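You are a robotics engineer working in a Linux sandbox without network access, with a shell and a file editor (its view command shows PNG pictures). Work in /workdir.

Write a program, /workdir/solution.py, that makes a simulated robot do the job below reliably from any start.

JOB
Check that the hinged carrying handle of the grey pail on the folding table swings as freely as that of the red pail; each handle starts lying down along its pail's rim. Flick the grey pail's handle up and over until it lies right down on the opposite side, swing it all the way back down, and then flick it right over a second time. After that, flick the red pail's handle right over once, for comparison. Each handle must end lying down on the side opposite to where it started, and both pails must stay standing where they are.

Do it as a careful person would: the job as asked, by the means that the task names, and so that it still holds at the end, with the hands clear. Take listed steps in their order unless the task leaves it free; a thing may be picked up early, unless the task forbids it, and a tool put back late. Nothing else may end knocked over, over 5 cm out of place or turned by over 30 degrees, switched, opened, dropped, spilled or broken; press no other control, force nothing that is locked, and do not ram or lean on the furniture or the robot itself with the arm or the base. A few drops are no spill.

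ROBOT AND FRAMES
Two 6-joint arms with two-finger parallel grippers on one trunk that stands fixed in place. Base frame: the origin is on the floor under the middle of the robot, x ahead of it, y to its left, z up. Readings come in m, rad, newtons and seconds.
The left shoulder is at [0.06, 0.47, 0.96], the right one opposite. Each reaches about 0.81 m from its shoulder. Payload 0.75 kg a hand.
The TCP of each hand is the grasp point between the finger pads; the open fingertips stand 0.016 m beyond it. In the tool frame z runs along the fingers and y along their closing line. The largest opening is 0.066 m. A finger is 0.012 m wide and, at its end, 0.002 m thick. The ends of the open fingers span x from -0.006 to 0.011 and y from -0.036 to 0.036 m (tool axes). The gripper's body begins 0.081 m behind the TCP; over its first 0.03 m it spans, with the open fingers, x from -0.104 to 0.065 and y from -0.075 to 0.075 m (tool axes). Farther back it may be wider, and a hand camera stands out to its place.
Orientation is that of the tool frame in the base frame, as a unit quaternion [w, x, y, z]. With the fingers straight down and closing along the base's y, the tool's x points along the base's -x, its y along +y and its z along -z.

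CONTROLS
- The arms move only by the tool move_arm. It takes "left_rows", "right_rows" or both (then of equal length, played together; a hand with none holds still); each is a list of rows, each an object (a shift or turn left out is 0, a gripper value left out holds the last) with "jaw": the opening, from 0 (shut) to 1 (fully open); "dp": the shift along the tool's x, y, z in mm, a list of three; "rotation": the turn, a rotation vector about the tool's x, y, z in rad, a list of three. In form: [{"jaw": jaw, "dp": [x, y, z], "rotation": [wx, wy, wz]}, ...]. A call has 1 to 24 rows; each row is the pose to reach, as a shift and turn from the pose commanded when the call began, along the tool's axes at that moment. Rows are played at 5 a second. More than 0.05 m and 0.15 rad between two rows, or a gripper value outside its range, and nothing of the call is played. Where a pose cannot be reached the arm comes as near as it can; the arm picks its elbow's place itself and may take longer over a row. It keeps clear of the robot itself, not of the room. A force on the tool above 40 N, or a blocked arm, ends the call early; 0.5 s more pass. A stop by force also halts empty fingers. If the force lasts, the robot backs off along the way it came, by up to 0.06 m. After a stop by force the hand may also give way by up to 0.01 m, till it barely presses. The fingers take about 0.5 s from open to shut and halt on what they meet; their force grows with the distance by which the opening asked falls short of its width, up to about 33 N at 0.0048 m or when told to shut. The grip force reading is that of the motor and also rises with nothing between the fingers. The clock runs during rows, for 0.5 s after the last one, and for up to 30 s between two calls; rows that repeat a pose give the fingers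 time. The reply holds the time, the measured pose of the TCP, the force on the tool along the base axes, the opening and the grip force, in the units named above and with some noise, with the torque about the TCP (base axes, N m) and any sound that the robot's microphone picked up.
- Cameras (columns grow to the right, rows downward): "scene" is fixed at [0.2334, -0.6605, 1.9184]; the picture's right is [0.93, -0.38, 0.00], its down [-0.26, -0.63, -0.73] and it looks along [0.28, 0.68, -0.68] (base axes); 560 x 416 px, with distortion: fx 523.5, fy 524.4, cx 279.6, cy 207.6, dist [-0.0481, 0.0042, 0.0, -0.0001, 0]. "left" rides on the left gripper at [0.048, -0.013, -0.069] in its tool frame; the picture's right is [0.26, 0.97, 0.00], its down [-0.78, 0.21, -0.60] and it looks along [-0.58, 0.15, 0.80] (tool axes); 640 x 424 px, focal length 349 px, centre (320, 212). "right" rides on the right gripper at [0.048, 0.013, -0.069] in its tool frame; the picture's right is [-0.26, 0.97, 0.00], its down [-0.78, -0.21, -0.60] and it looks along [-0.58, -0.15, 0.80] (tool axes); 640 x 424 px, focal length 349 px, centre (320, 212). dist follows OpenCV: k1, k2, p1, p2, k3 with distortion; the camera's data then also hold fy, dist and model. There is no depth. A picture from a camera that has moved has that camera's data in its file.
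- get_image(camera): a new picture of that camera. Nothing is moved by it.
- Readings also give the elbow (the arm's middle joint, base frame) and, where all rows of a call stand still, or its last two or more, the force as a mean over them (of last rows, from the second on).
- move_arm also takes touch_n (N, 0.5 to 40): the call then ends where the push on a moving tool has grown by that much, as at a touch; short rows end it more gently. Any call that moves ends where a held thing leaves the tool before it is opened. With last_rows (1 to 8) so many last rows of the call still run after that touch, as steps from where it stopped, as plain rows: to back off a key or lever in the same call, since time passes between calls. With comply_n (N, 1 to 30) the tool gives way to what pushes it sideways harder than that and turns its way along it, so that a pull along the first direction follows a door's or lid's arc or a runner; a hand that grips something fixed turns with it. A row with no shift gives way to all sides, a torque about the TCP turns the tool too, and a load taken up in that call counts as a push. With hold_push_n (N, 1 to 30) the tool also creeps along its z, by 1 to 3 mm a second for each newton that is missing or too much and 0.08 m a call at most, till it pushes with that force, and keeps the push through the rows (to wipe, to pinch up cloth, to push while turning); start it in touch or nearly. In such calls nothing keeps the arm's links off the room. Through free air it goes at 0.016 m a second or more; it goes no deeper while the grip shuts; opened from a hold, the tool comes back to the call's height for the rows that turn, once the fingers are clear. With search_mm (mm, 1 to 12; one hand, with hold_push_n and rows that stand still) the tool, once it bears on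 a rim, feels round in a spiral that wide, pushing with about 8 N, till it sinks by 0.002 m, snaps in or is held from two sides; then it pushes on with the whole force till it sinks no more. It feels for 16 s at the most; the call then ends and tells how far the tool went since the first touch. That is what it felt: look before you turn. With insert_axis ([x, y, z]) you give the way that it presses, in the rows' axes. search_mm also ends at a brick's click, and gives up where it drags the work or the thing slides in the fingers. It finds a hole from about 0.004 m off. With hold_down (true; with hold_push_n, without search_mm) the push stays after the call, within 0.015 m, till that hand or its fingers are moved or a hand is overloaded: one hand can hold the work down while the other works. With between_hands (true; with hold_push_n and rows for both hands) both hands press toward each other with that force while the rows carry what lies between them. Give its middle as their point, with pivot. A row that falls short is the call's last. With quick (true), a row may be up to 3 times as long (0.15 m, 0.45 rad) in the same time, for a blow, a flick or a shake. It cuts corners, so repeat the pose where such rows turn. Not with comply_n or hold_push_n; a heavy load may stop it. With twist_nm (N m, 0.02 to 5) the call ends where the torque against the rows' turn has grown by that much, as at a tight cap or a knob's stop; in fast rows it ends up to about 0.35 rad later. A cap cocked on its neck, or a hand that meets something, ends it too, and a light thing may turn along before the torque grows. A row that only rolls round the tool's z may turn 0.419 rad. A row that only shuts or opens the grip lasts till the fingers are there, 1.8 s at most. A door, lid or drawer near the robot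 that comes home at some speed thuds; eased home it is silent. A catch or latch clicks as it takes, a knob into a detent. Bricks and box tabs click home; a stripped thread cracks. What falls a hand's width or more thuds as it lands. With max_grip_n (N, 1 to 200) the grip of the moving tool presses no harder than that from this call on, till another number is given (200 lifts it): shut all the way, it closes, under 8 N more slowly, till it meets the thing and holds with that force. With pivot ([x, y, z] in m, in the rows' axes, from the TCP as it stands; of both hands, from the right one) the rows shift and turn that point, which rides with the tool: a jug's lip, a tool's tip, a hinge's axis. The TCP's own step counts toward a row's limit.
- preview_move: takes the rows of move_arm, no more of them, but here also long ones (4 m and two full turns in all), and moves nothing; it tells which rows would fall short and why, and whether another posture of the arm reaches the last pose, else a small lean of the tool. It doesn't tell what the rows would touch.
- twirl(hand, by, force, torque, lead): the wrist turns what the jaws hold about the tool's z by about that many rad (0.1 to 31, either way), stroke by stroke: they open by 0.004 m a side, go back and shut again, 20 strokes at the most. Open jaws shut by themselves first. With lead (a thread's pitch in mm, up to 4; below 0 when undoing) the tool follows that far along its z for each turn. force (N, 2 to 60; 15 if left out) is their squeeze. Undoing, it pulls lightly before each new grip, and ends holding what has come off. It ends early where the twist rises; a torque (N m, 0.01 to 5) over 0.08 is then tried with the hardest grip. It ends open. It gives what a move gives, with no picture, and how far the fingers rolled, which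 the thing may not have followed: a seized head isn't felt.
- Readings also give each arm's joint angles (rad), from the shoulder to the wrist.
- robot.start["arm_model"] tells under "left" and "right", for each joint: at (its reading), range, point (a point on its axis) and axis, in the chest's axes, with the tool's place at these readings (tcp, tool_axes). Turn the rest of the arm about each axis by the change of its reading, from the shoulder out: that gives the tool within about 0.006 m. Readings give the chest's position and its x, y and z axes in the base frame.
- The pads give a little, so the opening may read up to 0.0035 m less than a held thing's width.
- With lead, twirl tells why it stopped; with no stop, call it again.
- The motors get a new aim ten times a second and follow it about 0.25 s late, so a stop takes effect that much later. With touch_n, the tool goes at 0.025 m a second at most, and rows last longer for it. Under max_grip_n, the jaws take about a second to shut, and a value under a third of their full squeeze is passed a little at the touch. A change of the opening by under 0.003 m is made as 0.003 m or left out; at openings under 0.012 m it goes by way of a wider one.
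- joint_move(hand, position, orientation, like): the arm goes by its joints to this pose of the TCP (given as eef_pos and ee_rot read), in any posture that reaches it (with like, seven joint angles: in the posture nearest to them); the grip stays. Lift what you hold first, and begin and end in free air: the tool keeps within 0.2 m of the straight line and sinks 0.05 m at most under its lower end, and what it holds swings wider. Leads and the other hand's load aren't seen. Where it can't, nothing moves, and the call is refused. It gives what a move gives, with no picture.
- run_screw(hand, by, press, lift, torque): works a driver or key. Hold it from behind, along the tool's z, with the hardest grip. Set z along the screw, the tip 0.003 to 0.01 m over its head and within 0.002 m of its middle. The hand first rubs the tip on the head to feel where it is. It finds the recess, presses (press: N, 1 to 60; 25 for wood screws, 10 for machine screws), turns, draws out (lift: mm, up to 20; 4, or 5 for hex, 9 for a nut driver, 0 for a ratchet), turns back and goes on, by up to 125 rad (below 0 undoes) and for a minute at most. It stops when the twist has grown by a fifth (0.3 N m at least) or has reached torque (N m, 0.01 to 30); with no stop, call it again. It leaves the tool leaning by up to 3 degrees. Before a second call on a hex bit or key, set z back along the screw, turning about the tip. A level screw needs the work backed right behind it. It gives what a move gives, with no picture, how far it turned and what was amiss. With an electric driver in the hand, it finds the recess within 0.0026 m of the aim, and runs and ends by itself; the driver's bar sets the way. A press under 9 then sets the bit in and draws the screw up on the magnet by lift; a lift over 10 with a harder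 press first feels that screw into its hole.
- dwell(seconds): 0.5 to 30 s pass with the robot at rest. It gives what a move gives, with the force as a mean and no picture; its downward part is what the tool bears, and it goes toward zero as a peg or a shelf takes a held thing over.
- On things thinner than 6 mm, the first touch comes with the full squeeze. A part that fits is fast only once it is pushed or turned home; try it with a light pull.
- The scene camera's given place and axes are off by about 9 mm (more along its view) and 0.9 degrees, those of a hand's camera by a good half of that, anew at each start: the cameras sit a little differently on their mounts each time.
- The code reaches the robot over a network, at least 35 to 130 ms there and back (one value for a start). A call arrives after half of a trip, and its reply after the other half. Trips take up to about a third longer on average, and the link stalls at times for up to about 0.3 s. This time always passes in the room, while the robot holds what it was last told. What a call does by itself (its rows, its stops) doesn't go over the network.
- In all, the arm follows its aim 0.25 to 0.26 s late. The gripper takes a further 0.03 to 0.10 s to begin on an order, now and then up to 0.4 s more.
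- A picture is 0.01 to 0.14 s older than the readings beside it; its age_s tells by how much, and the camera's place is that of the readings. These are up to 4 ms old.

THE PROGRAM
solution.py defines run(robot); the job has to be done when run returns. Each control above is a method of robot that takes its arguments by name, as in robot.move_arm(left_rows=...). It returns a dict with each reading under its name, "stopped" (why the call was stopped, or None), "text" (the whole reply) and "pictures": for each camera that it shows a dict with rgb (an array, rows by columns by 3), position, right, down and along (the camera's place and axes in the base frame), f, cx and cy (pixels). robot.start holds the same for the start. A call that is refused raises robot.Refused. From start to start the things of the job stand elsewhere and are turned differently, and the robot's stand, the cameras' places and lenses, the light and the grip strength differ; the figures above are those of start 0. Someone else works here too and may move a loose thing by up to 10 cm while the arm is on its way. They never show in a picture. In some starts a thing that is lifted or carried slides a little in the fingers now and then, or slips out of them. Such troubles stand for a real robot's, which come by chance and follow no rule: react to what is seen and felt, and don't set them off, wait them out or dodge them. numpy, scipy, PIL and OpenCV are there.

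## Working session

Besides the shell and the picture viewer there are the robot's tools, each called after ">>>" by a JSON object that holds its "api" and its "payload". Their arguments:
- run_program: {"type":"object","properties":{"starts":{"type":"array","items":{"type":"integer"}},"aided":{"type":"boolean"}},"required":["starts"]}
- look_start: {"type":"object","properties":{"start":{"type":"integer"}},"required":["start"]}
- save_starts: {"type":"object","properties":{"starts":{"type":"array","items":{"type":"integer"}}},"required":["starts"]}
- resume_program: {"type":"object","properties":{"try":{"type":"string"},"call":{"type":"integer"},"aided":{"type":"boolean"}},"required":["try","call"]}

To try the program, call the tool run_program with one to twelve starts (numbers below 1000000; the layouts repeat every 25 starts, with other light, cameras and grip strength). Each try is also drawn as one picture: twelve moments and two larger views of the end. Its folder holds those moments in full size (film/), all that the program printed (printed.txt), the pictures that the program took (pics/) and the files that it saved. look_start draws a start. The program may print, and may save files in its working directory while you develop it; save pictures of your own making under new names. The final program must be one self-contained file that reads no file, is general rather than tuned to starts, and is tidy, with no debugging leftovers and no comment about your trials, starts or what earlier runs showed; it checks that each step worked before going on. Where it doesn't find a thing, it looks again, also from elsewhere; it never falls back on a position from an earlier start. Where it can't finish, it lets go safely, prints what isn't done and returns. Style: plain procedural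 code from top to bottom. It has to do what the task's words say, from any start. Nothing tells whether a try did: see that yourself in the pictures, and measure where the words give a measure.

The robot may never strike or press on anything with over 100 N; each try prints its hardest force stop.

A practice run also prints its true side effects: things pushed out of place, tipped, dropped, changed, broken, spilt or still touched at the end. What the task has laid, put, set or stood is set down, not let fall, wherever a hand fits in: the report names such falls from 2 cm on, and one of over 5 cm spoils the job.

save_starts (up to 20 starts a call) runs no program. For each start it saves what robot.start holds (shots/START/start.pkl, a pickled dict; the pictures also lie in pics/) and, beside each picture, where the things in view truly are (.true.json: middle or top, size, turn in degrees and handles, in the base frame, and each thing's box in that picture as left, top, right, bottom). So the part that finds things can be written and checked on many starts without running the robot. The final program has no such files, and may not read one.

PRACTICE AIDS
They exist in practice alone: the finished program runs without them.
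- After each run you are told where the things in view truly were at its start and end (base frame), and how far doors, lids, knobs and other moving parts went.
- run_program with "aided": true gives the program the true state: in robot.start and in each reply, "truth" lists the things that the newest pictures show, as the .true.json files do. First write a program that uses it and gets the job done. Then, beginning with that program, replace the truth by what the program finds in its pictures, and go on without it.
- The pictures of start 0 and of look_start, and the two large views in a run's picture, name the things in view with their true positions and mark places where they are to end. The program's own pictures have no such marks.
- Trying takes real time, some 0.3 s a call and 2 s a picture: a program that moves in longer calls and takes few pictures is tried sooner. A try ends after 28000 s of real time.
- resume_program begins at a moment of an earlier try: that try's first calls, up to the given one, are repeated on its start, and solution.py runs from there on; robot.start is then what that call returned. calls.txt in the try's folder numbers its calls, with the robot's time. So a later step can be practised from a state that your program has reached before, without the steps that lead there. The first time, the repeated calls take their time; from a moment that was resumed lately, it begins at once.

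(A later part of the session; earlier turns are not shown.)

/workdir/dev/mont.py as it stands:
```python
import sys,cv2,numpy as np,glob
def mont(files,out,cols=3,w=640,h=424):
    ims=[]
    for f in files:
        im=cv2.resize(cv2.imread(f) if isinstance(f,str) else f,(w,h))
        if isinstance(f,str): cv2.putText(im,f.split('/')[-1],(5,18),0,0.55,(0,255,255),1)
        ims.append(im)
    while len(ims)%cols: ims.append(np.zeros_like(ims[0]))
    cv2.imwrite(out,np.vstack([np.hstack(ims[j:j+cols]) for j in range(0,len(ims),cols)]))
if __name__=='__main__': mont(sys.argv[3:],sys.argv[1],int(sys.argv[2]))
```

```bash
cd /workdir/dev; ls src; wc -l src/*; cat src/a_head.py src/b_arm.py
```

```text
a_head.py
b_arm.py
c_cam.py
c_find.py
c_see.py
c_shape.py
d_plan.py
e_job.py
x_drive.py
x_exp.py
x_views.py
z_dev.py
   32 src/a_head.py
  106 src/b_arm.py
   37 src/c_cam.py
  186 src/c_find.py
  138 src/c_see.py
   97 src/c_shape.py
  135 src/d_plan.py
  182 src/e_job.py
   17 src/x_drive.py
   76 src/x_exp.py
   68 src/x_views.py
   36 src/z_dev.py
 1110 total
"""Swing the carrying handles of the grey and the red pail over with one fingertip.

A hand camera finds a pail by fitting a model of its edges. One finger of the open hand slips
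under the wire of the handle, lifts it past the lip and leads it over the top, from where the
handle falls onto the other side. Every swing is checked in a new picture.
"""
import itertools

import cv2
import numpy as np
from scipy.ndimage import gaussian_filter1d, maximum_filter1d
from scipy.spatial.transform import Rotation

X, Y, Z = np.eye(3)


def turn(vector):
    vector = np.asarray(vector, float)
    return Rotation.from_rotvec(vector.reshape(-1, 3)).as_matrix().reshape(vector.shape[:-1] + (3, 3))


def about(axis, angle):
    return turn(np.multiply.outer(angle, axis))


def rotvec(matrix):
    return Rotation.from_matrix(matrix).as_rotvec()


def unit(vector):
    return vector / np.linalg.norm(vector, axis=-1, keepdims=True)


# ---------------------------------------------------------------- the arms
# Joints: base turn, upper arm from the vertical, elbow bend, forearm roll, wrist bend, hand roll.

UPPER_ARM, FOREARM, HAND = 0.3059, 0.3, 0.2
JOINT_LOW = np.array([-2.2, -1.5, 0.25, -2.95, 0.3, -2.95])
JOINT_HIGH = np.array([2.2, 1.38, 2.75, 2.95, 2.12, 2.95])


def arm_pose(arm, q):
    """Place and axes of the TCP, and the places of the elbow and the wrist."""
    upper = about(Z, q[..., 0]) @ about(Y, q[..., 1])
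    fore = upper @ about(Y, q[..., 2])
    axes = fore @ about(Z, q[..., 3]) @ about(Y, q[..., 4]) @ about(Z, q[..., 5])
    elbow = arm['shoulder'] + UPPER_ARM * upper[..., 2]
    wrist = elbow + FOREARM * fore[..., 2]
    return wrist + HAND * axes[..., 2], axes, elbow, wrist


def arm_joints(arm, place, axes):
    """Joint angles for a pose of the TCP; the elbow is straight where it is out of reach."""
    w = place - HAND * axes[..., 2] - arm['shoulder']
    bend = np.arccos(np.clip(((w ** 2).sum(-1) - UPPER_ARM ** 2 - FOREARM ** 2) / (2 * UPPER_ARM * FOREARM), -1, 1))
    base = np.arctan2(w[..., 1], w[..., 0])
    upper = (np.arctan2(np.hypot(w[..., 0], w[..., 1]), w[..., 2])
             - np.arctan2(FOREARM * np.sin(bend), UPPER_ARM + FOREARM * np.cos(bend)))
    m = np.swapaxes(about(Z, base) @ about(Y, upper + bend), -1, -2) @ axes
    return np.stack([base, upper, bend, np.arctan2(m[..., 1, 2], m[..., 0, 2]),
                     np.arccos(np.clip(m[..., 2, 2], -1, 1)), np.arctan2(m[..., 2, 1], -m[..., 2, 0])], -1)


def joint_room(arm, q):
    return np.minimum(q - arm['error'] - JOINT_LOW, JOINT_HIGH + arm['error'] - q).min(-1)


def read_pose(reply, hand):
    w, x, y, z = reply[hand + '_ee_rot']
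    return np.array(reply[hand + '_eef_pos'], float), Rotation.from_quat([x, y, z, w]).as_matrix()


def new_arm(robot, hand):
    side = 1 if hand == 'left' else -1
    arm = {'hand': hand, 'side': side,
           'shoulder': np.array(robot.start['chest position']) + [0.06, 0.47 * side, 0]}
    arm['q'] = arm['home'] = arm['aim'] = arm_joints(arm, *read_pose(robot.start, hand))
    arm['way'] = np.zeros(6)
    arm['offset'] = np.zeros(6)
    return arm


def gravity_load(arm, q):
    """Lever of the arm's weight about each joint."""
    place, _, elbow, wrist = arm_pose(arm, q + 1e-4 * np.r_[np.zeros((1, 6)), np.eye(6)])
    height = (1.57 * elbow + wrist + 1.35 * (place - wrist))[:, 2]
    return (height[0] - height[1:]) / 1e-4


def hold_back(arm, q):
    """How far each joint sags off its aim, and how far friction makes it trail."""
    load = gravity_load(arm, q)
    return (load * [0, 0.023, 0, 0.025, 0.01, 0],
            np.abs(load) * [0, 0.012, 0, 0, 0, 0] + [0.0027, 0.01, 0.0065, 0.0025, 0.0036, 0.0025])


def play(robot, arm, aims):
    """Send joint aims as rows of tool poses. Returns False if the arm was stopped."""
    rows, last = [], arm['aim']
    for aim in aims:
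        change = np.abs(aim - last)
        count = max(1, int(np.ceil(max(change.sum() / 0.14, change @ [0.8, 0.8, 0.5, 0.2, 0.2, 0] / 0.048))))
        rows += list(np.linspace(last, aim, count + 1)[1:])
        last = aim
    for first in range(0, len(rows), 24):
        part = np.array(rows[first:first + 24])
        place0, axes0 = arm_pose(arm, arm['aim'])[:2]
        places, axes = arm_pose(arm, part)[:2]
        reply = robot.move_arm(**{arm['hand'] + '_rows': [
            {'jaw': 1.0, 'dp': (1000 * (p - place0) @ axes0).tolist(), 'rotation': rotvec(axes0.T @ a).tolist()}
            for p, a in zip(places, axes)]})
        arm['aim'] = part[-1]
        arm['q'] = arm_joints(arm, *read_pose(reply, arm['hand']))
        LOG.append(dict(kind='move', hand=arm['hand'], aim=arm['aim'], q=arm['q'], way=arm['way'], rows=part, reply={k: v for k, v in reply.items() if k != 'pictures'}))  #DEV
        if reply['stopped'] or np.abs(arm['q'] - arm['aim']).max() > 0.12:
            note('STOP', reply['stopped'], (arm['q'] - arm['aim']).round(3), reply['text'][-500:])  #DEV
            arm['aim'], arm['way'] = arm['q'] - arm['offset'] - hold_back(arm, arm['q'])[0], np.zeros(6)
            return False
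    return True


def follow(robot, arm, path):
    """Lead the joints along a path, with each aim set ahead by what friction and sag hold back."""
    aims, last, path = [], arm['q'], np.asarray(path) - arm['error']
    for q in path:
        sag, friction = hold_back(arm, q)
        moves = np.abs(q - last) > 0.002
        way = np.where(moves, np.sign(q - last), arm['way'])
        if not aims and (way != arm['way']).any():
            aims.append(arm['aim'] + (way - arm['way']) * friction)
        aims.append(q - arm['offset'] - sag + way * friction)
        last, arm['way'] = np.where(moves, q, last), way
    if not play(robot, arm, aims + aims[-1:]):
        return False
    arm['offset'] += 0.7 * np.clip(arm['q'] - path[-1], -0.04, 0.04)
    LOG[-1].update(want=path[-1], offset=arm['offset'].copy(), err=arm_pose(arm, arm['q'])[0] - arm_pose(arm, path[-1])[0])  #DEV
    return True
```

```bash
cd /workdir/dev; cat src/d_plan.py src/e_job.py
```

```text
# ---------------------------------------------------------------- planning
# A way to swing a handle holds the hinge end, the finger, how far round from the hinge the finger takes
# the wire, and, at the start, middle and end, the angle at which it crosses the wire and its hook-like tilt.

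WORK_MIDDLE = np.array([0.55, 0.0, 1.1])
WIRE_TOUCH, CORNER_RADIUS, STAND_OFF = 0.003, 0.1215, 0.09
PAST_TOP = np.radians(112)
WAY_LOW = np.radians([16, 25, 25, 25, -2, -30, -36])
WAY_HIGH = np.radians([50, 85, 90, 95, 25, 30, 35])
HAND_POINTS = np.array([(x, side * y, z) for x, y, z in (
    (0.003, 0.035, FINGER_END), (-0.022, 0.04, -0.04), (0.02, 0.04, -0.04), (-0.022, 0.058, -0.04), (0.02, 0.058, -0.04),
    (-0.04, 0.075, -0.081), (0.03, 0.075, -0.081), (0.065, 0.045, -0.075), (0.065, 0.0, -0.075), (-0.104, 0.03, -0.081),
    (-0.104, 0.03, -0.13), (-0.07, 0.03, -0.081), (0.04, 0.075, -0.13), (-0.04, 0.075, -0.13), (0.03, 0.03, -0.2),
    (-0.03, 0.03, -0.2)) for side in (1, -1)])


def clearance(world, arm, q, active=None, tips=True):
    """Least distance of the hand and forearm from the table, the robot, the pails and the active handle's arc."""
    place, axes, elbow, wrist = arm_pose(arm, q)
    hand = HAND_POINTS if tips else HAND_POINTS[2:]
    points = np.concatenate([place[..., None, :] + hand @ np.swapaxes(axes, -1, -2),
                             np.stack([elbow, (elbow + wrist) / 2, wrist], -2)], -2)
    other = next(one for one in world['arms'] if one is not arm)
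    gap = np.minimum(np.hypot(np.maximum(points[..., 0], 0), points[..., 1]) - 0.14,
                     np.linalg.norm(points - arm_pose(other, other['home'])[0] - 0.1 * Z, axis=-1) - 0.14)
    for pail in world['pails']:
        offset = points - (pail['pose'][:3] if pail['found'] else WORK_MIDDLE)
        out, up = np.hypot(offset[..., 0], offset[..., 1]), offset[..., 2]
        if pail is active:
            gap = np.minimum(gap, np.hypot(out, np.maximum(up, 0)) - 0.135)
        else:
            gap = np.minimum(gap, np.maximum(out - (0.135 if pail['found'] else 0.38), up - 0.025))
        gap = np.minimum(gap, up - FOOT_HEIGHT - 0.05)
    return (gap - np.r_[np.zeros(len(hand)), 0.04, 0.04, 0.04]).min(-1)


def swing_pose(pail, side, way, angle, back=0.0, reach_in=0.0):
    """Pose of the TCP with the handle raised by angle from this side, drawn back along the fingers by back."""
    end, finger, around, *knots = np.moveaxis(np.asarray(way), -1, 0)[..., None, None]
    angle = np.asarray(angle)[..., None]
    part = np.clip(angle / PAST_TOP, 0, 1)
    cross, hook = ((1 - part) ** 2 * first + 2 * part * (1 - part) * middle + part ** 2 * last
                   for first, middle, last in (knots[:3], knots[3:]))
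    frame = about(Z, pail['pose'][3])
    lying, hinge = side * frame[:, 0], end * frame[:, 1]
    bow, ahead = np.cos(angle) * lying + np.sin(angle) * Z, np.cos(angle) * Z - np.sin(angle) * lying
    outward, along = np.sin(around) * bow + np.cos(around) * hinge, np.cos(around) * bow - np.sin(around) * hinge
    face, inward = np.cos(hook) * ahead + np.sin(hook) * outward, np.sin(hook) * ahead - np.cos(hook) * outward
    z = np.cos(cross) * along + np.sin(cross) * inward
    x = np.cross(finger * face, z)
    hook = knots[3]
    depth = (WIRE_RADIUS - WIRE_TOUCH * np.sin(hook) - CORNER_RADIUS + reach_in) / np.cos(hook)
    corner = pail['pose'][:3] + WIRE_RADIUS * outward - WIRE_TOUCH * face + depth * inward
    deepest = np.where((np.cross(finger * ahead, along) * -outward).sum(-1, keepdims=True) > 0, *FINGER_CORNERS[::-1])
    place = corner - deepest * x + FINGER_FACE * face - (FINGER_END + np.asarray(back)[..., None]) * z
    return place, np.stack([x, finger * face, z], -1)


def wire_angle(way, height):
    """The handle's angle at which the wire is at this height where the finger takes it."""
    return np.arcsin(height / (WIRE_RADIUS * np.sin(way[..., 2])))


def start_angle(way, raised):
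    """The angle on the arc at which the fingertip is safely behind the wire."""
    return raised - wire_angle(way, 0.009)


def way_costs(world, arm, pail, side, raised, ways):
    first = start_angle(ways, raised)[:, None]
    angles = first + (np.maximum(PAST_TOP, first + 0.7) - first) * np.r_[0, 0, np.linspace(0, 1, 9), 1]
    place, axes = swing_pose(pail, side, ways, angles, np.r_[STAND_OFF, 0.04, np.zeros(9), 0.05])
    q = arm_joints(arm, place, axes)
    short = np.linalg.norm(arm_pose(arm, q)[0] - place, axis=-1).max(1)
    room, gap = joint_room(arm, q).min(1), clearance(world, arm, q, pail, tips=False).min(1)
    leading = place + axes[..., 1] * FINGER_FACE * ways[:, 1, None, None] + axes[..., 2] * FINGER_END - pail['pose'][:3]
    lip_gap = np.hypot(np.hypot(leading[..., 0], leading[..., 1]) - 0.12, np.maximum(leading[..., 2] - 0.015, 0)).min(1)
    travel = np.abs(np.diff(q, axis=1))
    around, cross0, cross1, cross2, hook0, hook1, hook2 = np.degrees(ways[:, 2:].T)
    camera = unit(place[:, 2] + axes[:, 2] @ arm['mount'][0] - place[:, 2] - axes[:, 2, :, 2] * FINGER_END)
    head_on = (camera * unit((place[:, 2] - pail['pose'][:3]) * [1, 1, 0])).sum(1)
    wishes = [(45 - around) / 12, np.maximum(50 - cross0, 0) / 17, (55 - cross1) / 40, (55 - cross2) / 40,
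              (18 - hook0) / 15, (18 - hook1) / 25, (18 - hook2) / 25, np.maximum(head_on - 0.6, 0) / 0.3,
              np.maximum(0.3 - room, 0) / 0.15, np.maximum(0.03 - gap, 0) / 0.015]
    faults = [short * 20, -room * 2, (0.005 - gap) * 20, (0.012 - lip_gap) * 20, travel.max((1, 2)) - 0.7]
    fault = np.maximum(faults, 0).sum(0)
    return np.square(wishes).sum(0) + 0.3 * travel.sum((1, 2)) + np.where(fault > 1e-6, 100 + 300 * fault, 0)


def plan_swing(world, arm, pail, side, raised):
    """The cost and the best way for this arm, by the cross-entropy method; from 100 on it is not feasible."""
    random, best = np.random.default_rng(0), (np.inf, None)
    for choice in itertools.product((1, -1), (1, -1)):
        values = random.uniform(WAY_LOW, WAY_HIGH, (500, 7))
        for _ in range(9):
            ways = np.c_[np.tile(choice, (len(values), 1)), values]
            costs = way_costs(world, arm, pail, side, raised, ways)
            if costs.min() < best[0]:
                best = costs.min(), ways[costs.argmin()]
            if costs.min() > 400:
                break
            top = values[np.argsort(costs)[:20]]
            values = np.clip(top[random.integers(20, size=200)] + random.normal(size=(200, 7)) * (0.7 * top.std(0) + 0.01), WAY_LOW, WAY_HIGH)
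    return best


def look_joints(world, arm, target, wishes, active=None):
    """Joints that aim the camera at target from near one of the wished places; None if there are none."""
    random = np.random.default_rng(0)
    offsets = random.normal(size=(6000, 3)) * 0.08
    eyes = np.asarray(wishes)[random.integers(len(wishes), size=6000)] + offsets
    along = unit(target - eyes)
    right = unit(np.cross(along, Z))
    axes = np.stack([right, np.cross(along, right), along], -1) @ about(Z, random.uniform(-np.pi, np.pi, 6000)) @ arm['mount'][1].T
    q = arm_joints(arm, eyes - axes @ arm['mount'][0], axes)
    good = (joint_room(arm, q) > 0.1) & (clearance(world, arm, q, active) > 0.06) & (np.linalg.norm(target - eyes, axis=1) > 0.29)
    costs = (offsets ** 2).sum(1) / 0.08 ** 2 + 0.6 * np.abs(q - arm['q']).sum(1)
    return q[good][costs[good].argmin()] if good.any() else None


def transit(robot, world, arm, goal, active=None):
    """Go to these joints through free air, by way of one other posture where that is safer."""
    start, random = arm['q'] + arm['error'], np.random.default_rng(0)
    scatter = random.normal(size=(400, 6)) * [0.3, 0.3, 0.3, 0.4, 0.4, 0.4] * random.uniform(size=(400, 1)) ** 0.5
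    vias = start + np.linspace(0.5, [0, 1], 200).reshape(-1, 1) * (goal - start) + np.r_[np.zeros((1, 6)), scatter[1:] - [0, 0.2, 0, 0, 0, 0]]
    paths = np.concatenate([np.linspace(start, vias, 16, axis=1), np.linspace(vias, goal, 16, axis=1)], 1)
    gaps = clearance(world, arm, paths, active)
    from_ends = [gaps[:, [k]] + 0.25 * np.linalg.norm(arm_pose(arm, paths)[0] - arm_pose(arm, paths[:, [k]])[0], axis=-1) for k in (0, -1)]
    lack = (np.minimum(np.minimum(*from_ends), 0.06) - gaps).max(1)
    costs = np.abs(np.diff(paths, axis=1)).sum((1, 2)) + 150 * lack + 1000 * (joint_room(arm, vias) < 0)
    best = costs.argmin()
    note('transit', arm['hand'], 'lack', lack[best], 'gap', gaps[best].min(), 'ends', gaps[0, 0], gaps[0, -1])  #DEV
    return gaps[best].min() > min(gaps[0, 0], gaps[0, -1], 0.015) - 0.005 and follow(robot, arm, [vias[best], goal])


# ---------------------------------------------------------------- the job


def park_others(robot, world, arm):
    for other in world['arms']:
        if other is not arm and np.abs(other['q'] - other['home']).max() > 0.1:
            transit(robot, world, other, other['home'] + other['error'], other.get('pail'))


def look(robot, world, arm, target, wishes, pail=None):
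    """A picture of target from near one of the wished places; None if the arm can't get there."""
    park_others(robot, world, arm)
    q = look_joints(world, arm, target, wishes, pail)
    if q is None or not transit(robot, world, arm, q, arm.get('pail')):
        return None
    arm['pail'] = pail
    return take_image(robot, arm)


def find_pails(robot, world):
    """Look over the table, from more and more places, till both pails are found."""
    for ahead, aside, height in ((0, 0.12, 0.38), (0, -0.12, 0.45), (0.1, 0.3, 0.45), (-0.1, 0, 0.3)):
        for arm in world['arms']:
            target = WORK_MIDDLE + [ahead, aside * arm['side'], -0.05]
            image = look(robot, world, arm, target, [target + [-0.32, 0.2 * arm['side'], height]])
            fits = find_places(arm, image, WORK_MIDDLE, (0.27, 0.5, 0.072)) if image else {}
            for pail in world['pails']:
                fit = fits.get(pail['colour'])
                if fit and not pail['found']:
                    pail['pose'][:], pail['found'] = fit['pose'], True
                    add_doubt(world, pail, 0.5)
                    absorb(world, arm, pail, fit)
                    pail['pose'][3] = find_turn(image, fit, np.radians(np.arange(-180, 180, 2)), LYING)['pose'][3]
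                    report(world, arm, pail, 'found', fit, LYING)  #DEV
            if all(pail['found'] for pail in world['pails']):
                return True
    return False


def inspect(robot, world, arm, pail):
    """Look at the whole pail from an end of its hinge, to learn its pose and its handle's angle."""
    pail['seen by'] = None
    for swerve, height in np.c_[np.radians([0, 30, -30, 55, -55, 0, 90]), [0.14, 0.2, 0.1, 0.16, 0.22, 0.3, 0.25]]:
        middle, hinge = pail['pose'][:3].copy(), about(Z, pail['pose'][3] + swerve) @ Y
        image = look(robot, world, arm, middle - 0.02 * Z, [middle + end * 0.3 * hinge + height * Z for end in (1, -1)], pail)
        fit = find_places(arm, image, middle, (0.135, 0.135, 0.036)).get(pail['colour']) if image else None
        if not fit:
            continue
        if pail['turn known']:
            fit = find_turn(image, fit, pail['pose'][3] + np.radians(np.arange(-45, 45, 1.5)), None)
        else:
            fit = find_turn(image, fit, pail['pose'][3] + np.radians(np.arange(-180, 180, 1.5)), LYING)
        angle = handle_angle(image, fit['view'])
        if angle is None or fit['score'] < GOOD_FIT:
            continue
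        whole = fit_view(image, lambda eye: pail_edges(eye, angle), fit['view'], loose_spread(fit['view'], 0.002, 0.01, 0.02))
        if not pail['turn known']:
            pail['pose'][3] = fit['pose'][3]
            if fit['lead'] < 4:
                continue
        miss = step_between(camera_view(arm, pail['pose']), whole['view'])
        spread = expected_spread(world, arm, pail) + loose_spread(whole['view'], 0.002, 0.01, 0.02)
        note('inspect chi', miss @ np.linalg.solve(spread, miss))  #DEV
        if miss @ np.linalg.solve(spread, miss) > 30:
            add_doubt(world, pail, [0.1, 0.1, 0.005, 0.5])
        absorb(world, arm, pail, whole)
        pail['angle'], pail['turn known'], pail['seen by'] = angle, True, arm
        report(world, arm, pail, 'inspect', whole, angle)  #DEV
        if arm['looks'] > 1:
            return True
    return pail['seen by'] is arm


def track(robot, world, arm, pail):
    """Refine the pail's pose from close by. Returns False if it isn't where it should be."""
    image = take_image(robot, arm)
    fit = fit_view(image, lambda eye: pail_edges(eye, pail['angle']), camera_view(arm, pail['pose']),
                   expected_spread(world, arm, pail))
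    if fit['score'] > GOOD_FIT and fit['surprise'] < 40:
        absorb(world, arm, pail, fit)
    report(world, arm, pail, 'track', fit, pail['angle'])  #DEV
    return fit['score'] > GOOD_FIT and fit['surprise'] < 40


def from_side(side, angle):
    """The handle's angle as counted from this side, and the other way round."""
    return angle if side > 0 else np.pi - angle


def wire_height(robot, world, arm, pail, side, way, planned):
    """How high the wire has come beside the lip, seen with the finger under it."""
    image, view = take_image(robot, arm), camera_view(arm, pail['pose'])
    spread = expected_spread(world, arm, pail) + loose_spread(view, 0.003, 0.02, 0.01)
    angles = np.linspace(LYING, planned + wire_angle(way, 0.004), 30)
    fits = [fit_view(image, lambda eye: pail_edges(eye, from_side(side, angle)), view, spread) for angle in angles]
    best = np.argmax([fit['total'] for fit in fits])
    report(world, arm, pail, 'lift', fits[best], from_side(side, angles[best]))  #DEV
    note('heights', np.array([fit['total'] for fit in fits]).round().astype(int).tolist())  #DEV
    return WIRE_RADIUS * np.sin(way[2]) * np.sin(angles[best])


def lead_handle(robot, world, arm, pail, side, way):
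    """Slip a finger under the wire and lead it over the top. Returns whether the handle came up."""
    raised = from_side(side, pail['angle'])
    first, beside_lip = start_angle(way, raised), wire_angle(way, 0.018)
    at = {'angle': first, 'back': STAND_OFF}
    world['way'] = way  #DEV

    def joints(angles, backs):
        return arm_joints(arm, *swing_pose(pail, side, way, angles, backs, pail['reach in']))

    def go(angle, back, rows):
        path = joints(np.linspace(at['angle'], angle, rows + 1)[1:], np.linspace(at['back'], back, rows + 1)[1:])
        at.update(angle=angle, back=back)
        return follow(robot, arm, path)

    if not transit(robot, world, arm, joints([first], [STAND_OFF])[0], pail):
        return False
    for back in (0.04, 0.015, 0):
        if not (track(robot, world, arm, pail) and go(first, back, 4)):
            go(first, STAND_OFF, 4)
            return False
    if not track(robot, world, arm, pail):
        go(first, STAND_OFF, 4)
        return False
    if raised < beside_lip:
        moved = go(beside_lip, 0, 6)
        height = wire_height(robot, world, arm, pail, side, way, beside_lip)
        note('height', height * 1000)  #DEV
        if height < 0.0125 or not moved:
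            caught = height > 0.001
            pail['reach in'] += -0.002 if caught else 0.002
            if caught:
                go(first, 0, 5)
            go(at['angle'], 0.06, 4)
            return False
    last = max(PAST_TOP, first + 0.7)
    for stop in np.radians(STOPS):  #DEV
        if at['angle'] < stop: go(stop, 0, 4); take_image(robot, arm); report(world, arm, pail, 'arc%.0f' % np.degrees(stop), None, None)  #DEV
    go(last, 0, int(np.ceil((last - at['angle']) / 0.12)))
    go(last, 0.06, 3)
    return True


def swing_over(robot, world, pail):
    """Bring the handle from the side where it lies right down onto the other. Returns whether it lies there."""
    side, pail['reach in'] = None, 0.0
    for _ in range(8):
        towards = side or (1 if pail['angle'] < np.pi / 2 else -1)
        plans = [(*plan_swing(world, arm, pail, towards, from_side(towards, pail['angle'])), arm) for arm in world['arms']]
        cost, way, arm = min(plans, key=lambda plan: plan[0] - 1.5 * (plan[2] is pail['seen by']))
        note('PLAN', pail['colour'], towards, arm['hand'], [plan[0] for plan in plans], way[:2], np.degrees(way[2:]).round())  #DEV
        if pail['seen by'] is arm:
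            if cost >= 100:
                return False
            if lead_handle(robot, world, arm, pail, towards, way):
                side = towards
            add_doubt(world, pail, [0.008, 0.008, 0, 0.06])
        if not inspect(robot, world, arm, pail):
            return False
        if side and from_side(side, pail['angle']) > np.radians(176):
            return True
    return False


def run(robot):
    world = new_world(robot)
    grey, red = world['pails']
    steps = [(grey, "flick the grey pail's handle over"), (grey, "swing the grey pail's handle back"),
             (grey, "flick the grey pail's handle over a second time"), (red, "flick the red pail's handle over")]
    try:
        if find_pails(robot, world):
            while steps and swing_over(robot, world, steps[0][0]):
                print('Done:', steps.pop(0)[1])
        else:
            print('The two pails were not found.')
        park_others(robot, world, None)
    except robot.Refused as refusal:
        print('The robot refused a call:', refusal)
    for _, text in steps:
        print('Not done:', text)
```

```bash
cd /workdir/dev; cat src/c_shape.py src/c_find.py src/z_dev.py build.py lib.py
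```

```text
# ---------------------------------------------------------------- the shape of a pail
# A pail has its middle on the hinge axis; its axes are x away from the spout, y along the hinge, z up.
# The handle's angle counts from +x over the top.

LIP_RADIUS, LIP_HEIGHT, LIP_HALF_WIDTH, LIP_HALF_HEIGHT, LIP_LEAN = 0.1156, 0.01255, 0.00385, 0.0076, 0.00085
WALL_RADIUS, WALL_SLOPE, FOOT_HEIGHT = 0.1123, 0.11, -0.2174
WIRE_RADIUS = 0.126
LYING = np.radians(-3)


def wall_radius(height):
    return WALL_RADIUS + WALL_SLOPE * height


def tube_edges(eye, centres, radius):
    tangents = np.gradient(centres, axis=0)
    across = unit(np.cross(tangents, centres - eye)) * radius
    return joined((centres + side * across, unit(tangents), np.linalg.norm(tangents, axis=1)) for side in (1, -1))


def box_edges(eye, low, high, rounding):
    """The edges of an upright box with rounded corners that border a face turned to the eye."""
    corners = np.array([low, high]) + [[rounding], [-rounding]]
    k, a, b = np.array(list(itertools.product(range(3), (1, -1), (1, -1)))).T
    along, first, second = np.eye(3)[k], a[:, None] * np.eye(3)[k - 1], b[:, None] * np.eye(3)[k - 2]
    half = (corners[1] - corners[0]) / 2
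    middle = corners.mean(0) + (first + second) * half
    to_first, to_second = ((face * (eye - middle)).sum(1, keepdims=True) for face in (first, second))
    out = unit(np.where((to_first > 0) & (to_second > 0), first + second, abs(to_second) * first + abs(to_first) * second))
    points = (middle + rounding * out)[:, None] + np.linspace(-0.93, 0.93, 14)[:, None] * (along * half)[:, None]
    lengths = half[k] / 7 * (np.maximum(to_first, to_second)[:, 0] > 0)
    return points.reshape(-1, 3), along.repeat(14, 0), lengths.repeat(14)


def in_sight(eye, edges, slack):
    """The edges, with no length where the wall or the lip is in the way by more than slack."""
    rays = edges[0] - eye
    hidden = np.zeros(len(rays), bool)
    for level, slope, low, high in ((wall_radius(eye[2]), WALL_SLOPE, FOOT_HEIGHT, 0.008), (0.1185, 0, 0.007, 0.019)):
        a = rays[:, 0] ** 2 + rays[:, 1] ** 2 - (slope * rays[:, 2]) ** 2
        b = rays[:, :2] @ eye[:2] - level * slope * rays[:, 2]
        square = b * b - a * (eye[:2] @ eye[:2] - level ** 2)
        for side in (1, -1):
            part = (side * np.sqrt(np.maximum(square, 0)) - b) / a
            height, behind = eye[2] + part * rays[:, 2], (1 - part) * np.linalg.norm(rays, axis=1)
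            hidden |= (square > 0) & (part > 0) & (behind > slack) & (height > low) & (height < high)
    return edges[0], edges[1], edges[2] * ~hidden


def round_edges(eye, spout=0.0073):
    """Outlines of the lip, the wall and the foot."""
    turns = np.linspace(0, 2 * np.pi, 360, endpoint=False)
    outward = np.c_[np.cos(turns), np.sin(turns), 0 * turns]
    ring = outward * (LIP_RADIUS + spout * np.exp(-((turns - np.pi) / 0.255) ** 2))[:, None] + LIP_HEIGHT * Z
    tangents = np.gradient(ring, axis=0)
    across = unit(np.cross(tangents, Z))
    up = (eye[2] - LIP_HEIGHT) / LIP_HALF_HEIGHT
    out = (((eye - ring) * across).sum(1) - LIP_LEAN * up) / LIP_HALF_WIDTH
    level, parts = wall_radius(eye[2]), []
    for side in (1, -1):
        touch = (np.arctan2(up, out) + side * np.arccos(1 / np.maximum(np.hypot(out, up), 1)))[:, None]
        points = ring + across * LIP_HALF_WIDTH * np.cos(touch) + (across * LIP_LEAN + Z * LIP_HALF_HEIGHT) * np.sin(touch)
        shown = (np.hypot(out, up) > 1) & ((np.cos(touch) > -0.3) | (np.sin(touch) > 0))[:, 0]
        parts.append(in_sight(eye, (points, unit(tangents), np.linalg.norm(tangents, axis=1) * shown), 0.04))
        if np.hypot(*eye[:2]) > level + 0.02:
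            flank = about(Z, side * np.arccos(level / np.hypot(*eye[:2]))) @ unit(eye * [1, 1, 0])
            parts.append(line_edge(*(flank * wall_radius(z) + z * Z for z in (FOOT_HEIGHT + 0.01, -0.04)), 90))
    parts.append((outward * wall_radius(FOOT_HEIGHT) + FOOT_HEIGHT * Z, np.cross(Z, outward),
                  0.0015 * (outward @ eye > level + 0.02)))
    return joined(parts)


def fitting_edges(eye):
    """Edges of the two lugs and of the six ribs under the lip."""
    lug = (0.108, -0.0133, -0.016), (0.1224, 0.0133, 0.0128), 0.0015
    rib = (0.107, -0.0012, -0.0404), (0.1187, 0.0012, 0.008), 0.0005
    parts = []
    for degrees, box in [(90, lug), (-90, lug)] + [(60 * k, rib) for k in range(6)]:
        axes = about(Z, np.radians(degrees))
        points, tangents, lengths = box_edges(eye @ axes, *box)
        points[:, 0] = np.maximum(points[:, 0], np.sqrt(wall_radius(points[:, 2]) ** 2 - points[:, 1] ** 2) + 0.0002)
        parts.append((points @ axes.T, tangents @ axes.T, lengths))
    return in_sight(eye, joined(parts), 0.0)


def handle_edges(eye, angle):
    """Outlines of the wire and of the roller on it."""
    bow = WIRE_RADIUS * np.array([np.cos(angle), 0, np.sin(angle)])
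    around, along = np.radians(np.linspace(2, 68, 90))[:, None], np.linspace(-0.039, 0.039, 30)[:, None]
    parts = [tube_edges(eye, np.sin(around) * bow + side * WIRE_RADIUS * np.cos(around) * Y, 0.002) for side in (1, -1)]
    return in_sight(eye, joined(parts + [tube_edges(eye, bow + along * Y, 0.0104 - 0.87 * along ** 2)]), 0.002)


def pail_edges(eye, angle):
    return joined([round_edges(eye), fitting_edges(eye)] + ([] if angle is None else [handle_edges(eye, angle)]))


# ---------------------------------------------------------------- knowing where things are
# One Kalman filter holds the errors of each arm's joint readings and each pail's x, y, z and turn.

JOINT_DOUBT = np.array([0.018, 0.005, 0.006, 0.04, 0.025, 0.04])
VIEW_NOISE = np.diag(np.repeat([0.0004, 0.003], 3) ** 2)
GOOD_FIT = 0.13


def new_world(robot):
    state = np.zeros(20)
    world = {'state': state, 'spread': np.diag(np.r_[JOINT_DOUBT, JOINT_DOUBT, np.ones(8)] ** 2), 'arms': [], 'pails': []}
    for hand, first in (('left', 0), ('right', 6)):
        arm = dict(new_arm(robot, hand), error=state[first:first + 6], slots=np.arange(first, first + 6), looks=0)
        place, axes = read_pose(robot.start, hand)
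        picture = robot.start['pictures'][hand]
        camera = np.c_[picture['right'], picture['down'], picture['along']]
        arm['drawn mount'] = (picture['position'] - place) @ axes, turn(rotvec(axes.T @ camera))
        arm['pictures'] = [picture]
        calibrate_camera(arm, arm['pictures'])
        world['arms'].append(arm)
    for colour, first in (('grey', 12), ('red', 16)):
        world['pails'].append({'colour': colour, 'pose': state[first:first + 4], 'slots': np.arange(first, first + 4),
                               'found': False, 'turn known': False, 'angle': LYING, 'seen by': None})
    return world


def add_doubt(world, thing, doubt):
    world['spread'][thing['slots'], thing['slots']] += np.square(doubt)


def camera_view(arm, pose):
    """The view of the arm's camera in the frame of a pail with this pose."""
    place, axes = arm_pose(arm, arm['q'] + arm['error'])[:2]
    frame = about(Z, pose[3])
    return (place + axes @ arm['mount'][0] - pose[:3]) @ frame, frame.T @ axes @ arm['mount'][1]


def view_rates(world, arm, pail):
    """How the view of the pail changes with the filter's state."""
    view, rates = camera_view(arm, pail['pose']), np.zeros((6, len(world['state'])))
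    for slot in np.r_[arm['slots'], pail['slots']]:
        world['state'][slot] += 1e-6
        rates[:, slot] = step_between(view, camera_view(arm, pail['pose'])) / 1e-6
        world['state'][slot] -= 1e-6
    return rates


def expected_spread(world, arm, pail):
    rates = view_rates(world, arm, pail)
    return rates @ world['spread'] @ rates.T + VIEW_NOISE


def loose_spread(view, shift, tilt, spin):
    """Covariance of a view where the pail may be shifted, tilted and spun about its middle."""
    rates = np.block([[np.eye(3), np.cross(np.eye(3), view[0]).T], [np.zeros((3, 3)), np.eye(3)]])
    return rates @ np.diag(np.square([shift, shift, shift, tilt, tilt, spin])) @ rates.T


def absorb(world, arm, pail, fit):
    """Update the filter with a fitted view."""
    damping = np.linalg.inv(np.eye(6) + fit['information'] @ VIEW_NOISE)
    information, pull = damping @ fit['information'], damping @ fit['pull']
    before, known = world['state'].copy(), np.linalg.inv(world['spread'])
    for _ in range(4):
        rates, miss = view_rates(world, arm, pail), step_between(camera_view(arm, pail['pose']), fit['view'])
        world['spread'] = np.linalg.inv(known + rates.T @ information @ rates)
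        world['state'] += world['spread'] @ (rates.T @ (information @ miss + pull) + known @ (before - world['state']))
    arm['looks'] += 1
    add_doubt(world, arm, 0.0007)
    add_doubt(world, pail, [0.0003, 0.0003, 0.0003, 0.002])


def take_image(robot, arm):
    reply = robot.get_image(camera=arm['hand'])
    picture = reply['pictures'][arm['hand']]
    LOG.append(dict(kind='pic', hand=arm['hand'], P=picture, q=arm['q'], truth=reply.get('truth')))  #DEV
    if arm['mount score'] < 0.2 and len(arm['pictures']) < 5:
        arm['pictures'].append(picture)
        calibrate_camera(arm, arm['pictures'])
    return prepare(picture, arm['free'])


def edge_maps(image):
    """For eight directions of the normal, how much of an edge there is around each pixel."""
    down, right = np.gradient(image['log'], axis=(0, 1))
    maps = []
    for angle in np.arange(8) * np.pi / 8:
        slope = colour_slope((np.cos(angle) * right + np.sin(angle) * down).astype(np.float32))
        aside = colour_slope((np.cos(angle) * down - np.sin(angle) * right).astype(np.float32))
        edge = cv2.GaussianBlur(slope / (slope + 0.015 + 2 * aside) * image['free'], (0, 0), 1.2)
        edge = cv2.dilate(edge, np.ones((5, 5)))
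        maps.append((cv2.GaussianBlur(edge, (0, 0), 2) - cv2.GaussianBlur(edge, (0, 0), 14)) * image['free'])
    return np.array(maps)


def outline_scores(image, maps, view, places):
    """How well the picture shows the rim and the flanks of a pail at each place."""
    turns, heights = np.linspace(0, 2 * np.pi, 33), np.linspace(-0.05, -0.2, 8)[:, None]
    lines = [np.c_[LIP_RADIUS * np.cos(turns), LIP_RADIUS * np.sin(turns), np.full(33, 0.019)]]
    toward = (view[0] - places) * [1, 1, 0]
    ratio = np.minimum(wall_radius(view[0][2] - places[:, 2]) / np.linalg.norm(toward, axis=1), 1)[:, None]
    for side in (1, -1):
        flank = ratio * unit(toward) + side * np.sqrt(1 - ratio ** 2) * np.cross(Z, unit(toward))
        lines.append(flank[:, None] * wall_radius(heights) + heights * Z)
    scores = 0
    for line in lines:
        pixels = project(image, view, places[:, None] + line)
        run = np.diff(pixels, axis=1)
        column, row = np.moveaxis(np.rint(pixels[:, 1:] - run / 2).astype(int), -1, 0)
        inside = (column >= 0) & (column < maps.shape[2]) & (row >= 0) & (row < maps.shape[1])
        direction = np.rint(np.arctan2(run[..., 0], -run[..., 1]) * 8 / np.pi).astype(int) % 8
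        weights = inside * np.sqrt(np.linalg.norm(run, axis=-1).clip(0, 40))
        scores = scores + (maps[direction, row * inside, column * inside] * weights).sum(1)
    return scores


def likely_views(image, view, middle, reach):
    """The most likely places of a pail within reach of middle, each with the view from its frame."""
    steps = [np.arange(-r, r + 1e-6, step) for r, step in zip(reach, (0.009, 0.009, 0.018))]
    places = middle + np.stack(np.meshgrid(*steps), -1).reshape(-1, 3)
    rolled = [(view[0], view[1] @ about(Z, roll)) for roll in (0, -0.06, 0.06)]
    maps = edge_maps(image)
    scores = np.array([np.concatenate([outline_scores(image, maps, one, part) for part in np.array_split(places, 8)])
                       for one in rolled])
    rays, likely = unit(places - view[0]), []
    for _ in range(8):
        roll, best = np.unravel_index(scores.argmax(), scores.shape)
        likely.append((places[best], (view[0] - places[best], rolled[roll][1])))
        scores[:, (np.linalg.norm(rays - rays[best], axis=1) < 0.06) & (np.linalg.norm(places - places[best], axis=1) < 0.07)] = -np.inf
    return likely


def colour_in(image, view):
    """The colour of the pail in this view: grey, red or neither."""
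    turns = np.linspace(0, 2 * np.pi, 24)
    body = np.concatenate([np.c_[r * np.cos(turns), r * np.sin(turns), np.full(24, z)] for r, z in ((0.1, 0), (0.08, -0.19))])
    inside = np.zeros(image['free'].shape, np.uint8)
    cv2.fillConvexPoly(inside, cv2.convexHull(project(image, view, body).astype(np.int32)), 1)
    colours = image['log'][(inside > 0) & (image['free'] > 0)]
    if len(colours) < 500:
        return None
    redness = np.median(colours[:, 0] - colours[:, 1])
    colour_in.info = redness, np.median(colours[:, 1] - colours[:, 2]), np.median(colours)  #DEV
    return 'red' if redness > 0.45 else 'grey' if abs(redness) < 0.3 else None


def spun(view, angle):
    frame = about(Z, angle)
    return view[0] @ frame, frame.T @ view[1]


def find_places(arm, image, middle, reach):
    """For each colour, the best fit of a pail's round outline within reach of middle."""
    found = {}
    for place, view in likely_views(image, camera_view(arm, np.zeros(4)), middle, reach):
        fit = fit_view(image, lambda eye: round_edges(eye, 0), view, loose_spread(view, 0.015, 0.04, 0.001))
        colour = colour_in(image, fit['view'])
        note('round', place, colour, fit['total'], fit['score'], getattr(colour_in, 'info', 0))  #DEV
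        if fit['score'] > GOOD_FIT and fit['total'] > found.get(colour, {'total': 7})['total']:
            found[colour] = dict(fit, pose=np.r_[place, 0])
    return found


def find_turn(image, round_fit, turns, angle):
    """The best fit of the whole pail among these turns, with its lead over the best at another turn."""
    totals = np.array([evidence(image, view, pail_edges(view[0], angle), 2)[0]
                       for view in (spun(round_fit['view'], spin) for spin in turns)])
    peaks = np.flatnonzero(totals == maximum_filter1d(totals, 13))
    fits = []
    for spin in turns[peaks[np.argsort(-totals[peaks])[:6]]]:
        view = spun(round_fit['view'], spin)
        fit = fit_view(image, lambda eye: pail_edges(eye, angle), view, loose_spread(view, 0.003, 0.015, 0.03))
        fits.append(dict(fit, pose=np.r_[round_fit['pose'][:3], spin]))
    fits.sort(key=lambda fit: -fit['total'])
    note('turn', [(round(np.degrees(f['pose'][3])), f['total'], f['score']) for f in fits[:3]])  #DEV
    return dict(fits[0], lead=fits[0]['total'] - max([fit['total'] for fit in fits[1:]], default=0))


def handle_angle(image, view):
    """The angle at which the handle shows best, or None if it does not show."""
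    angles = np.linspace(LYING, np.pi - LYING, 187)
    totals = np.array([evidence(image, view, handle_edges(view[0], angle))[0] for angle in angles])
    note('angle', np.degrees(angles[totals.argmax()]), totals.max(), 'ends', totals[:3].max(), totals[-3:].max(), 'mid', totals[12:-12].max())  #DEV
    return angles[totals.argmax()] if totals.max() > 1.5 else None



import pickle, traceback
NAMES = {'grey': 'well pail handle', 'red': 'flush pail handle'}
NOTES, TRUE = [], {}
def fmt(v):
    if isinstance(v, (float, np.floating)): return '%.3f' % v if abs(v) < 2 else '%.1f' % v
    if isinstance(v, np.ndarray): return np.array2string(v, precision=3, suppress_small=True, max_line_width=300)
    if isinstance(v, (tuple, list)): return '(' + ' '.join(map(fmt, v)) + ')'
    return str(v)
def note(*a): NOTES.append(' '.join(map(fmt, a)))
def report(world, arm, pail, tag, fit, angle):
    pic = [l for l in LOG if l['kind'] == 'pic']; l = pic[-1]
    tr = l['truth'] or []; tr = tr['things'] if isinstance(tr, dict) else tr
    t = next((t for t in tr if t['name'] == NAMES[pail['colour']]), None)
    view = camera_view(arm, pail['pose'])
    l.setdefault('fits', []).append(dict(tag=tag, name=pail['colour'], view=fit and fit['view'], angle=angle, ekf=view, true=t, way=world.get('way')))
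    l['mount'] = arm['mount']
    txt = '#%d %s %s %s' % (len(pic) - 1, pail['colour'], arm['hand'][0], tag)
    if fit: txt += ' s%.2f T%.0f u%.0f a%.1f' % (fit['score'], fit['total'], fit['surprise'], np.degrees(angle))
    if tag[:3] in ('tra', 'lif', 'arc'):
        for nm, v in (('ekf', view), ('fit', fit and fit['view'])):
            if v is None: continue
            R = v[1] @ arm['mount'][1].T; p = v[0] - R @ arm['mount'][0]
            c = min((p + R @ [x, -world['way'][1] * FINGER_FACE, FINGER_END] for x in FINGER_CORNERS), key=np.linalg.norm)
            txt += ' %s r%.1f z%.1f' % (nm, 1e3 * (np.linalg.norm(c) if tag[:3] == 'arc' else np.hypot(*c[:2])), 1e3 * c[2])
        txt += ' drv' + fmt((1e3 * [m for m in LOG if 'err' in m][-1]['err']).round(1))
    else: txt += ' pose %s %.1f err %s' % (fmt(pail['pose'][:3]), np.degrees(pail['pose'][3]), fmt((arm['error'] * 1e3).round()))
    if t: txt += ' | true %.1f %s %.0f' % (90 - t['now'], t['pivot'], (np.degrees(np.arctan2(t['axis'][1], t['axis'][0])) + 90) % 360 - 180)
    NOTES.append(txt)
run0 = run
def run(robot):
    LOG.append(dict(kind='start', start=dict(robot.start)))
    try: run0(robot)
    except Exception: NOTES.append(traceback.format_exc()); print('CRASH')
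    pickle.dump(LOG, open('log.pkl', 'wb')); open('notes.txt', 'w').write('\n'.join(NOTES) + '\n')
import sys,re
parts='a_head b_arm c_see c_shape c_cam c_find d_plan e_job'.split()
src=lambda n:open('/workdir/dev/src/%s.py'%n).read()
s=''.join(map(src,parts))
if sys.argv[1]=='final': s=re.sub(r'\n{4,}','\n\n\n','\n'.join(l for l in s.split('\n') if '#DEV' not in l))
else: s=s.replace('X, Y, Z = np.eye(3)\n','X, Y, Z = np.eye(3)\nLOG = []\nSTOPS = %s\n'%sys.argv[1],1)+src('z_dev')+(sys.argv[2] if len(sys.argv)>2 else '')
open('/workdir/solution.py','w').write(s)
import pickle,sys,time,glob,json,os
LOG=[]
for _f in 'a_head b_arm c_see c_shape c_cam c_find d_plan e_job'.split(): exec(compile(open('/workdir/dev/src/%s.py'%_f).read(),_f,'exec'))
from mont import mont
np.set_printoptions(linewidth=200,suppress=True,precision=2)
NAMES={'grey':'well pail handle','red':'flush pail handle'}
def draw(image,view,edges,z=1,gam=0.8,res=False):
    im=(255*(image['rgb'][:,:,::-1]/255.)**gam).astype(np.uint8)
    im=cv2.resize(im,None,fx=z,fy=z,interpolation=cv2.INTER_CUBIC)
    px=spaced_samples(image,view,edges)[0];off,w,_=nearest_edges(image,view,edges,2)
    for p,o,k in zip(px,off,w): cv2.circle(im,tuple(int(round(((v+0.5)*z-0.5)*8)) for v in p),9,(0,255,0) if k>0.4 and abs(o)<1.2 else (255,0,255),-1,cv2.LINE_AA,3)
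    return im
SG=1
if os.path.exists('/workdir/dev/G.pkl'): G.update(pickle.load(open('/workdir/dev/G.pkl','rb')))
def drawn(s,h):
    p,A=read_pose(s,h);P=s['pictures'][h]
    return (np.array(P['position'])-p)@A,Rotation.from_matrix(A.T@np.c_[P['right'],P['down'],P['along']]).as_matrix()
NOTES=[]
def fmt(v):
    if isinstance(v,(float,np.floating)): return '%.3f'%v if abs(v)<2 else '%.1f'%v
    if isinstance(v,np.ndarray): return np.array2string(v,precision=3)
    if isinstance(v,(tuple,list)): return '('+' '.join(map(fmt,v))+')'
    return str(v)
def note(*a): NOTES.append(' '.join(map(fmt,a)))
class Rb: pass
```

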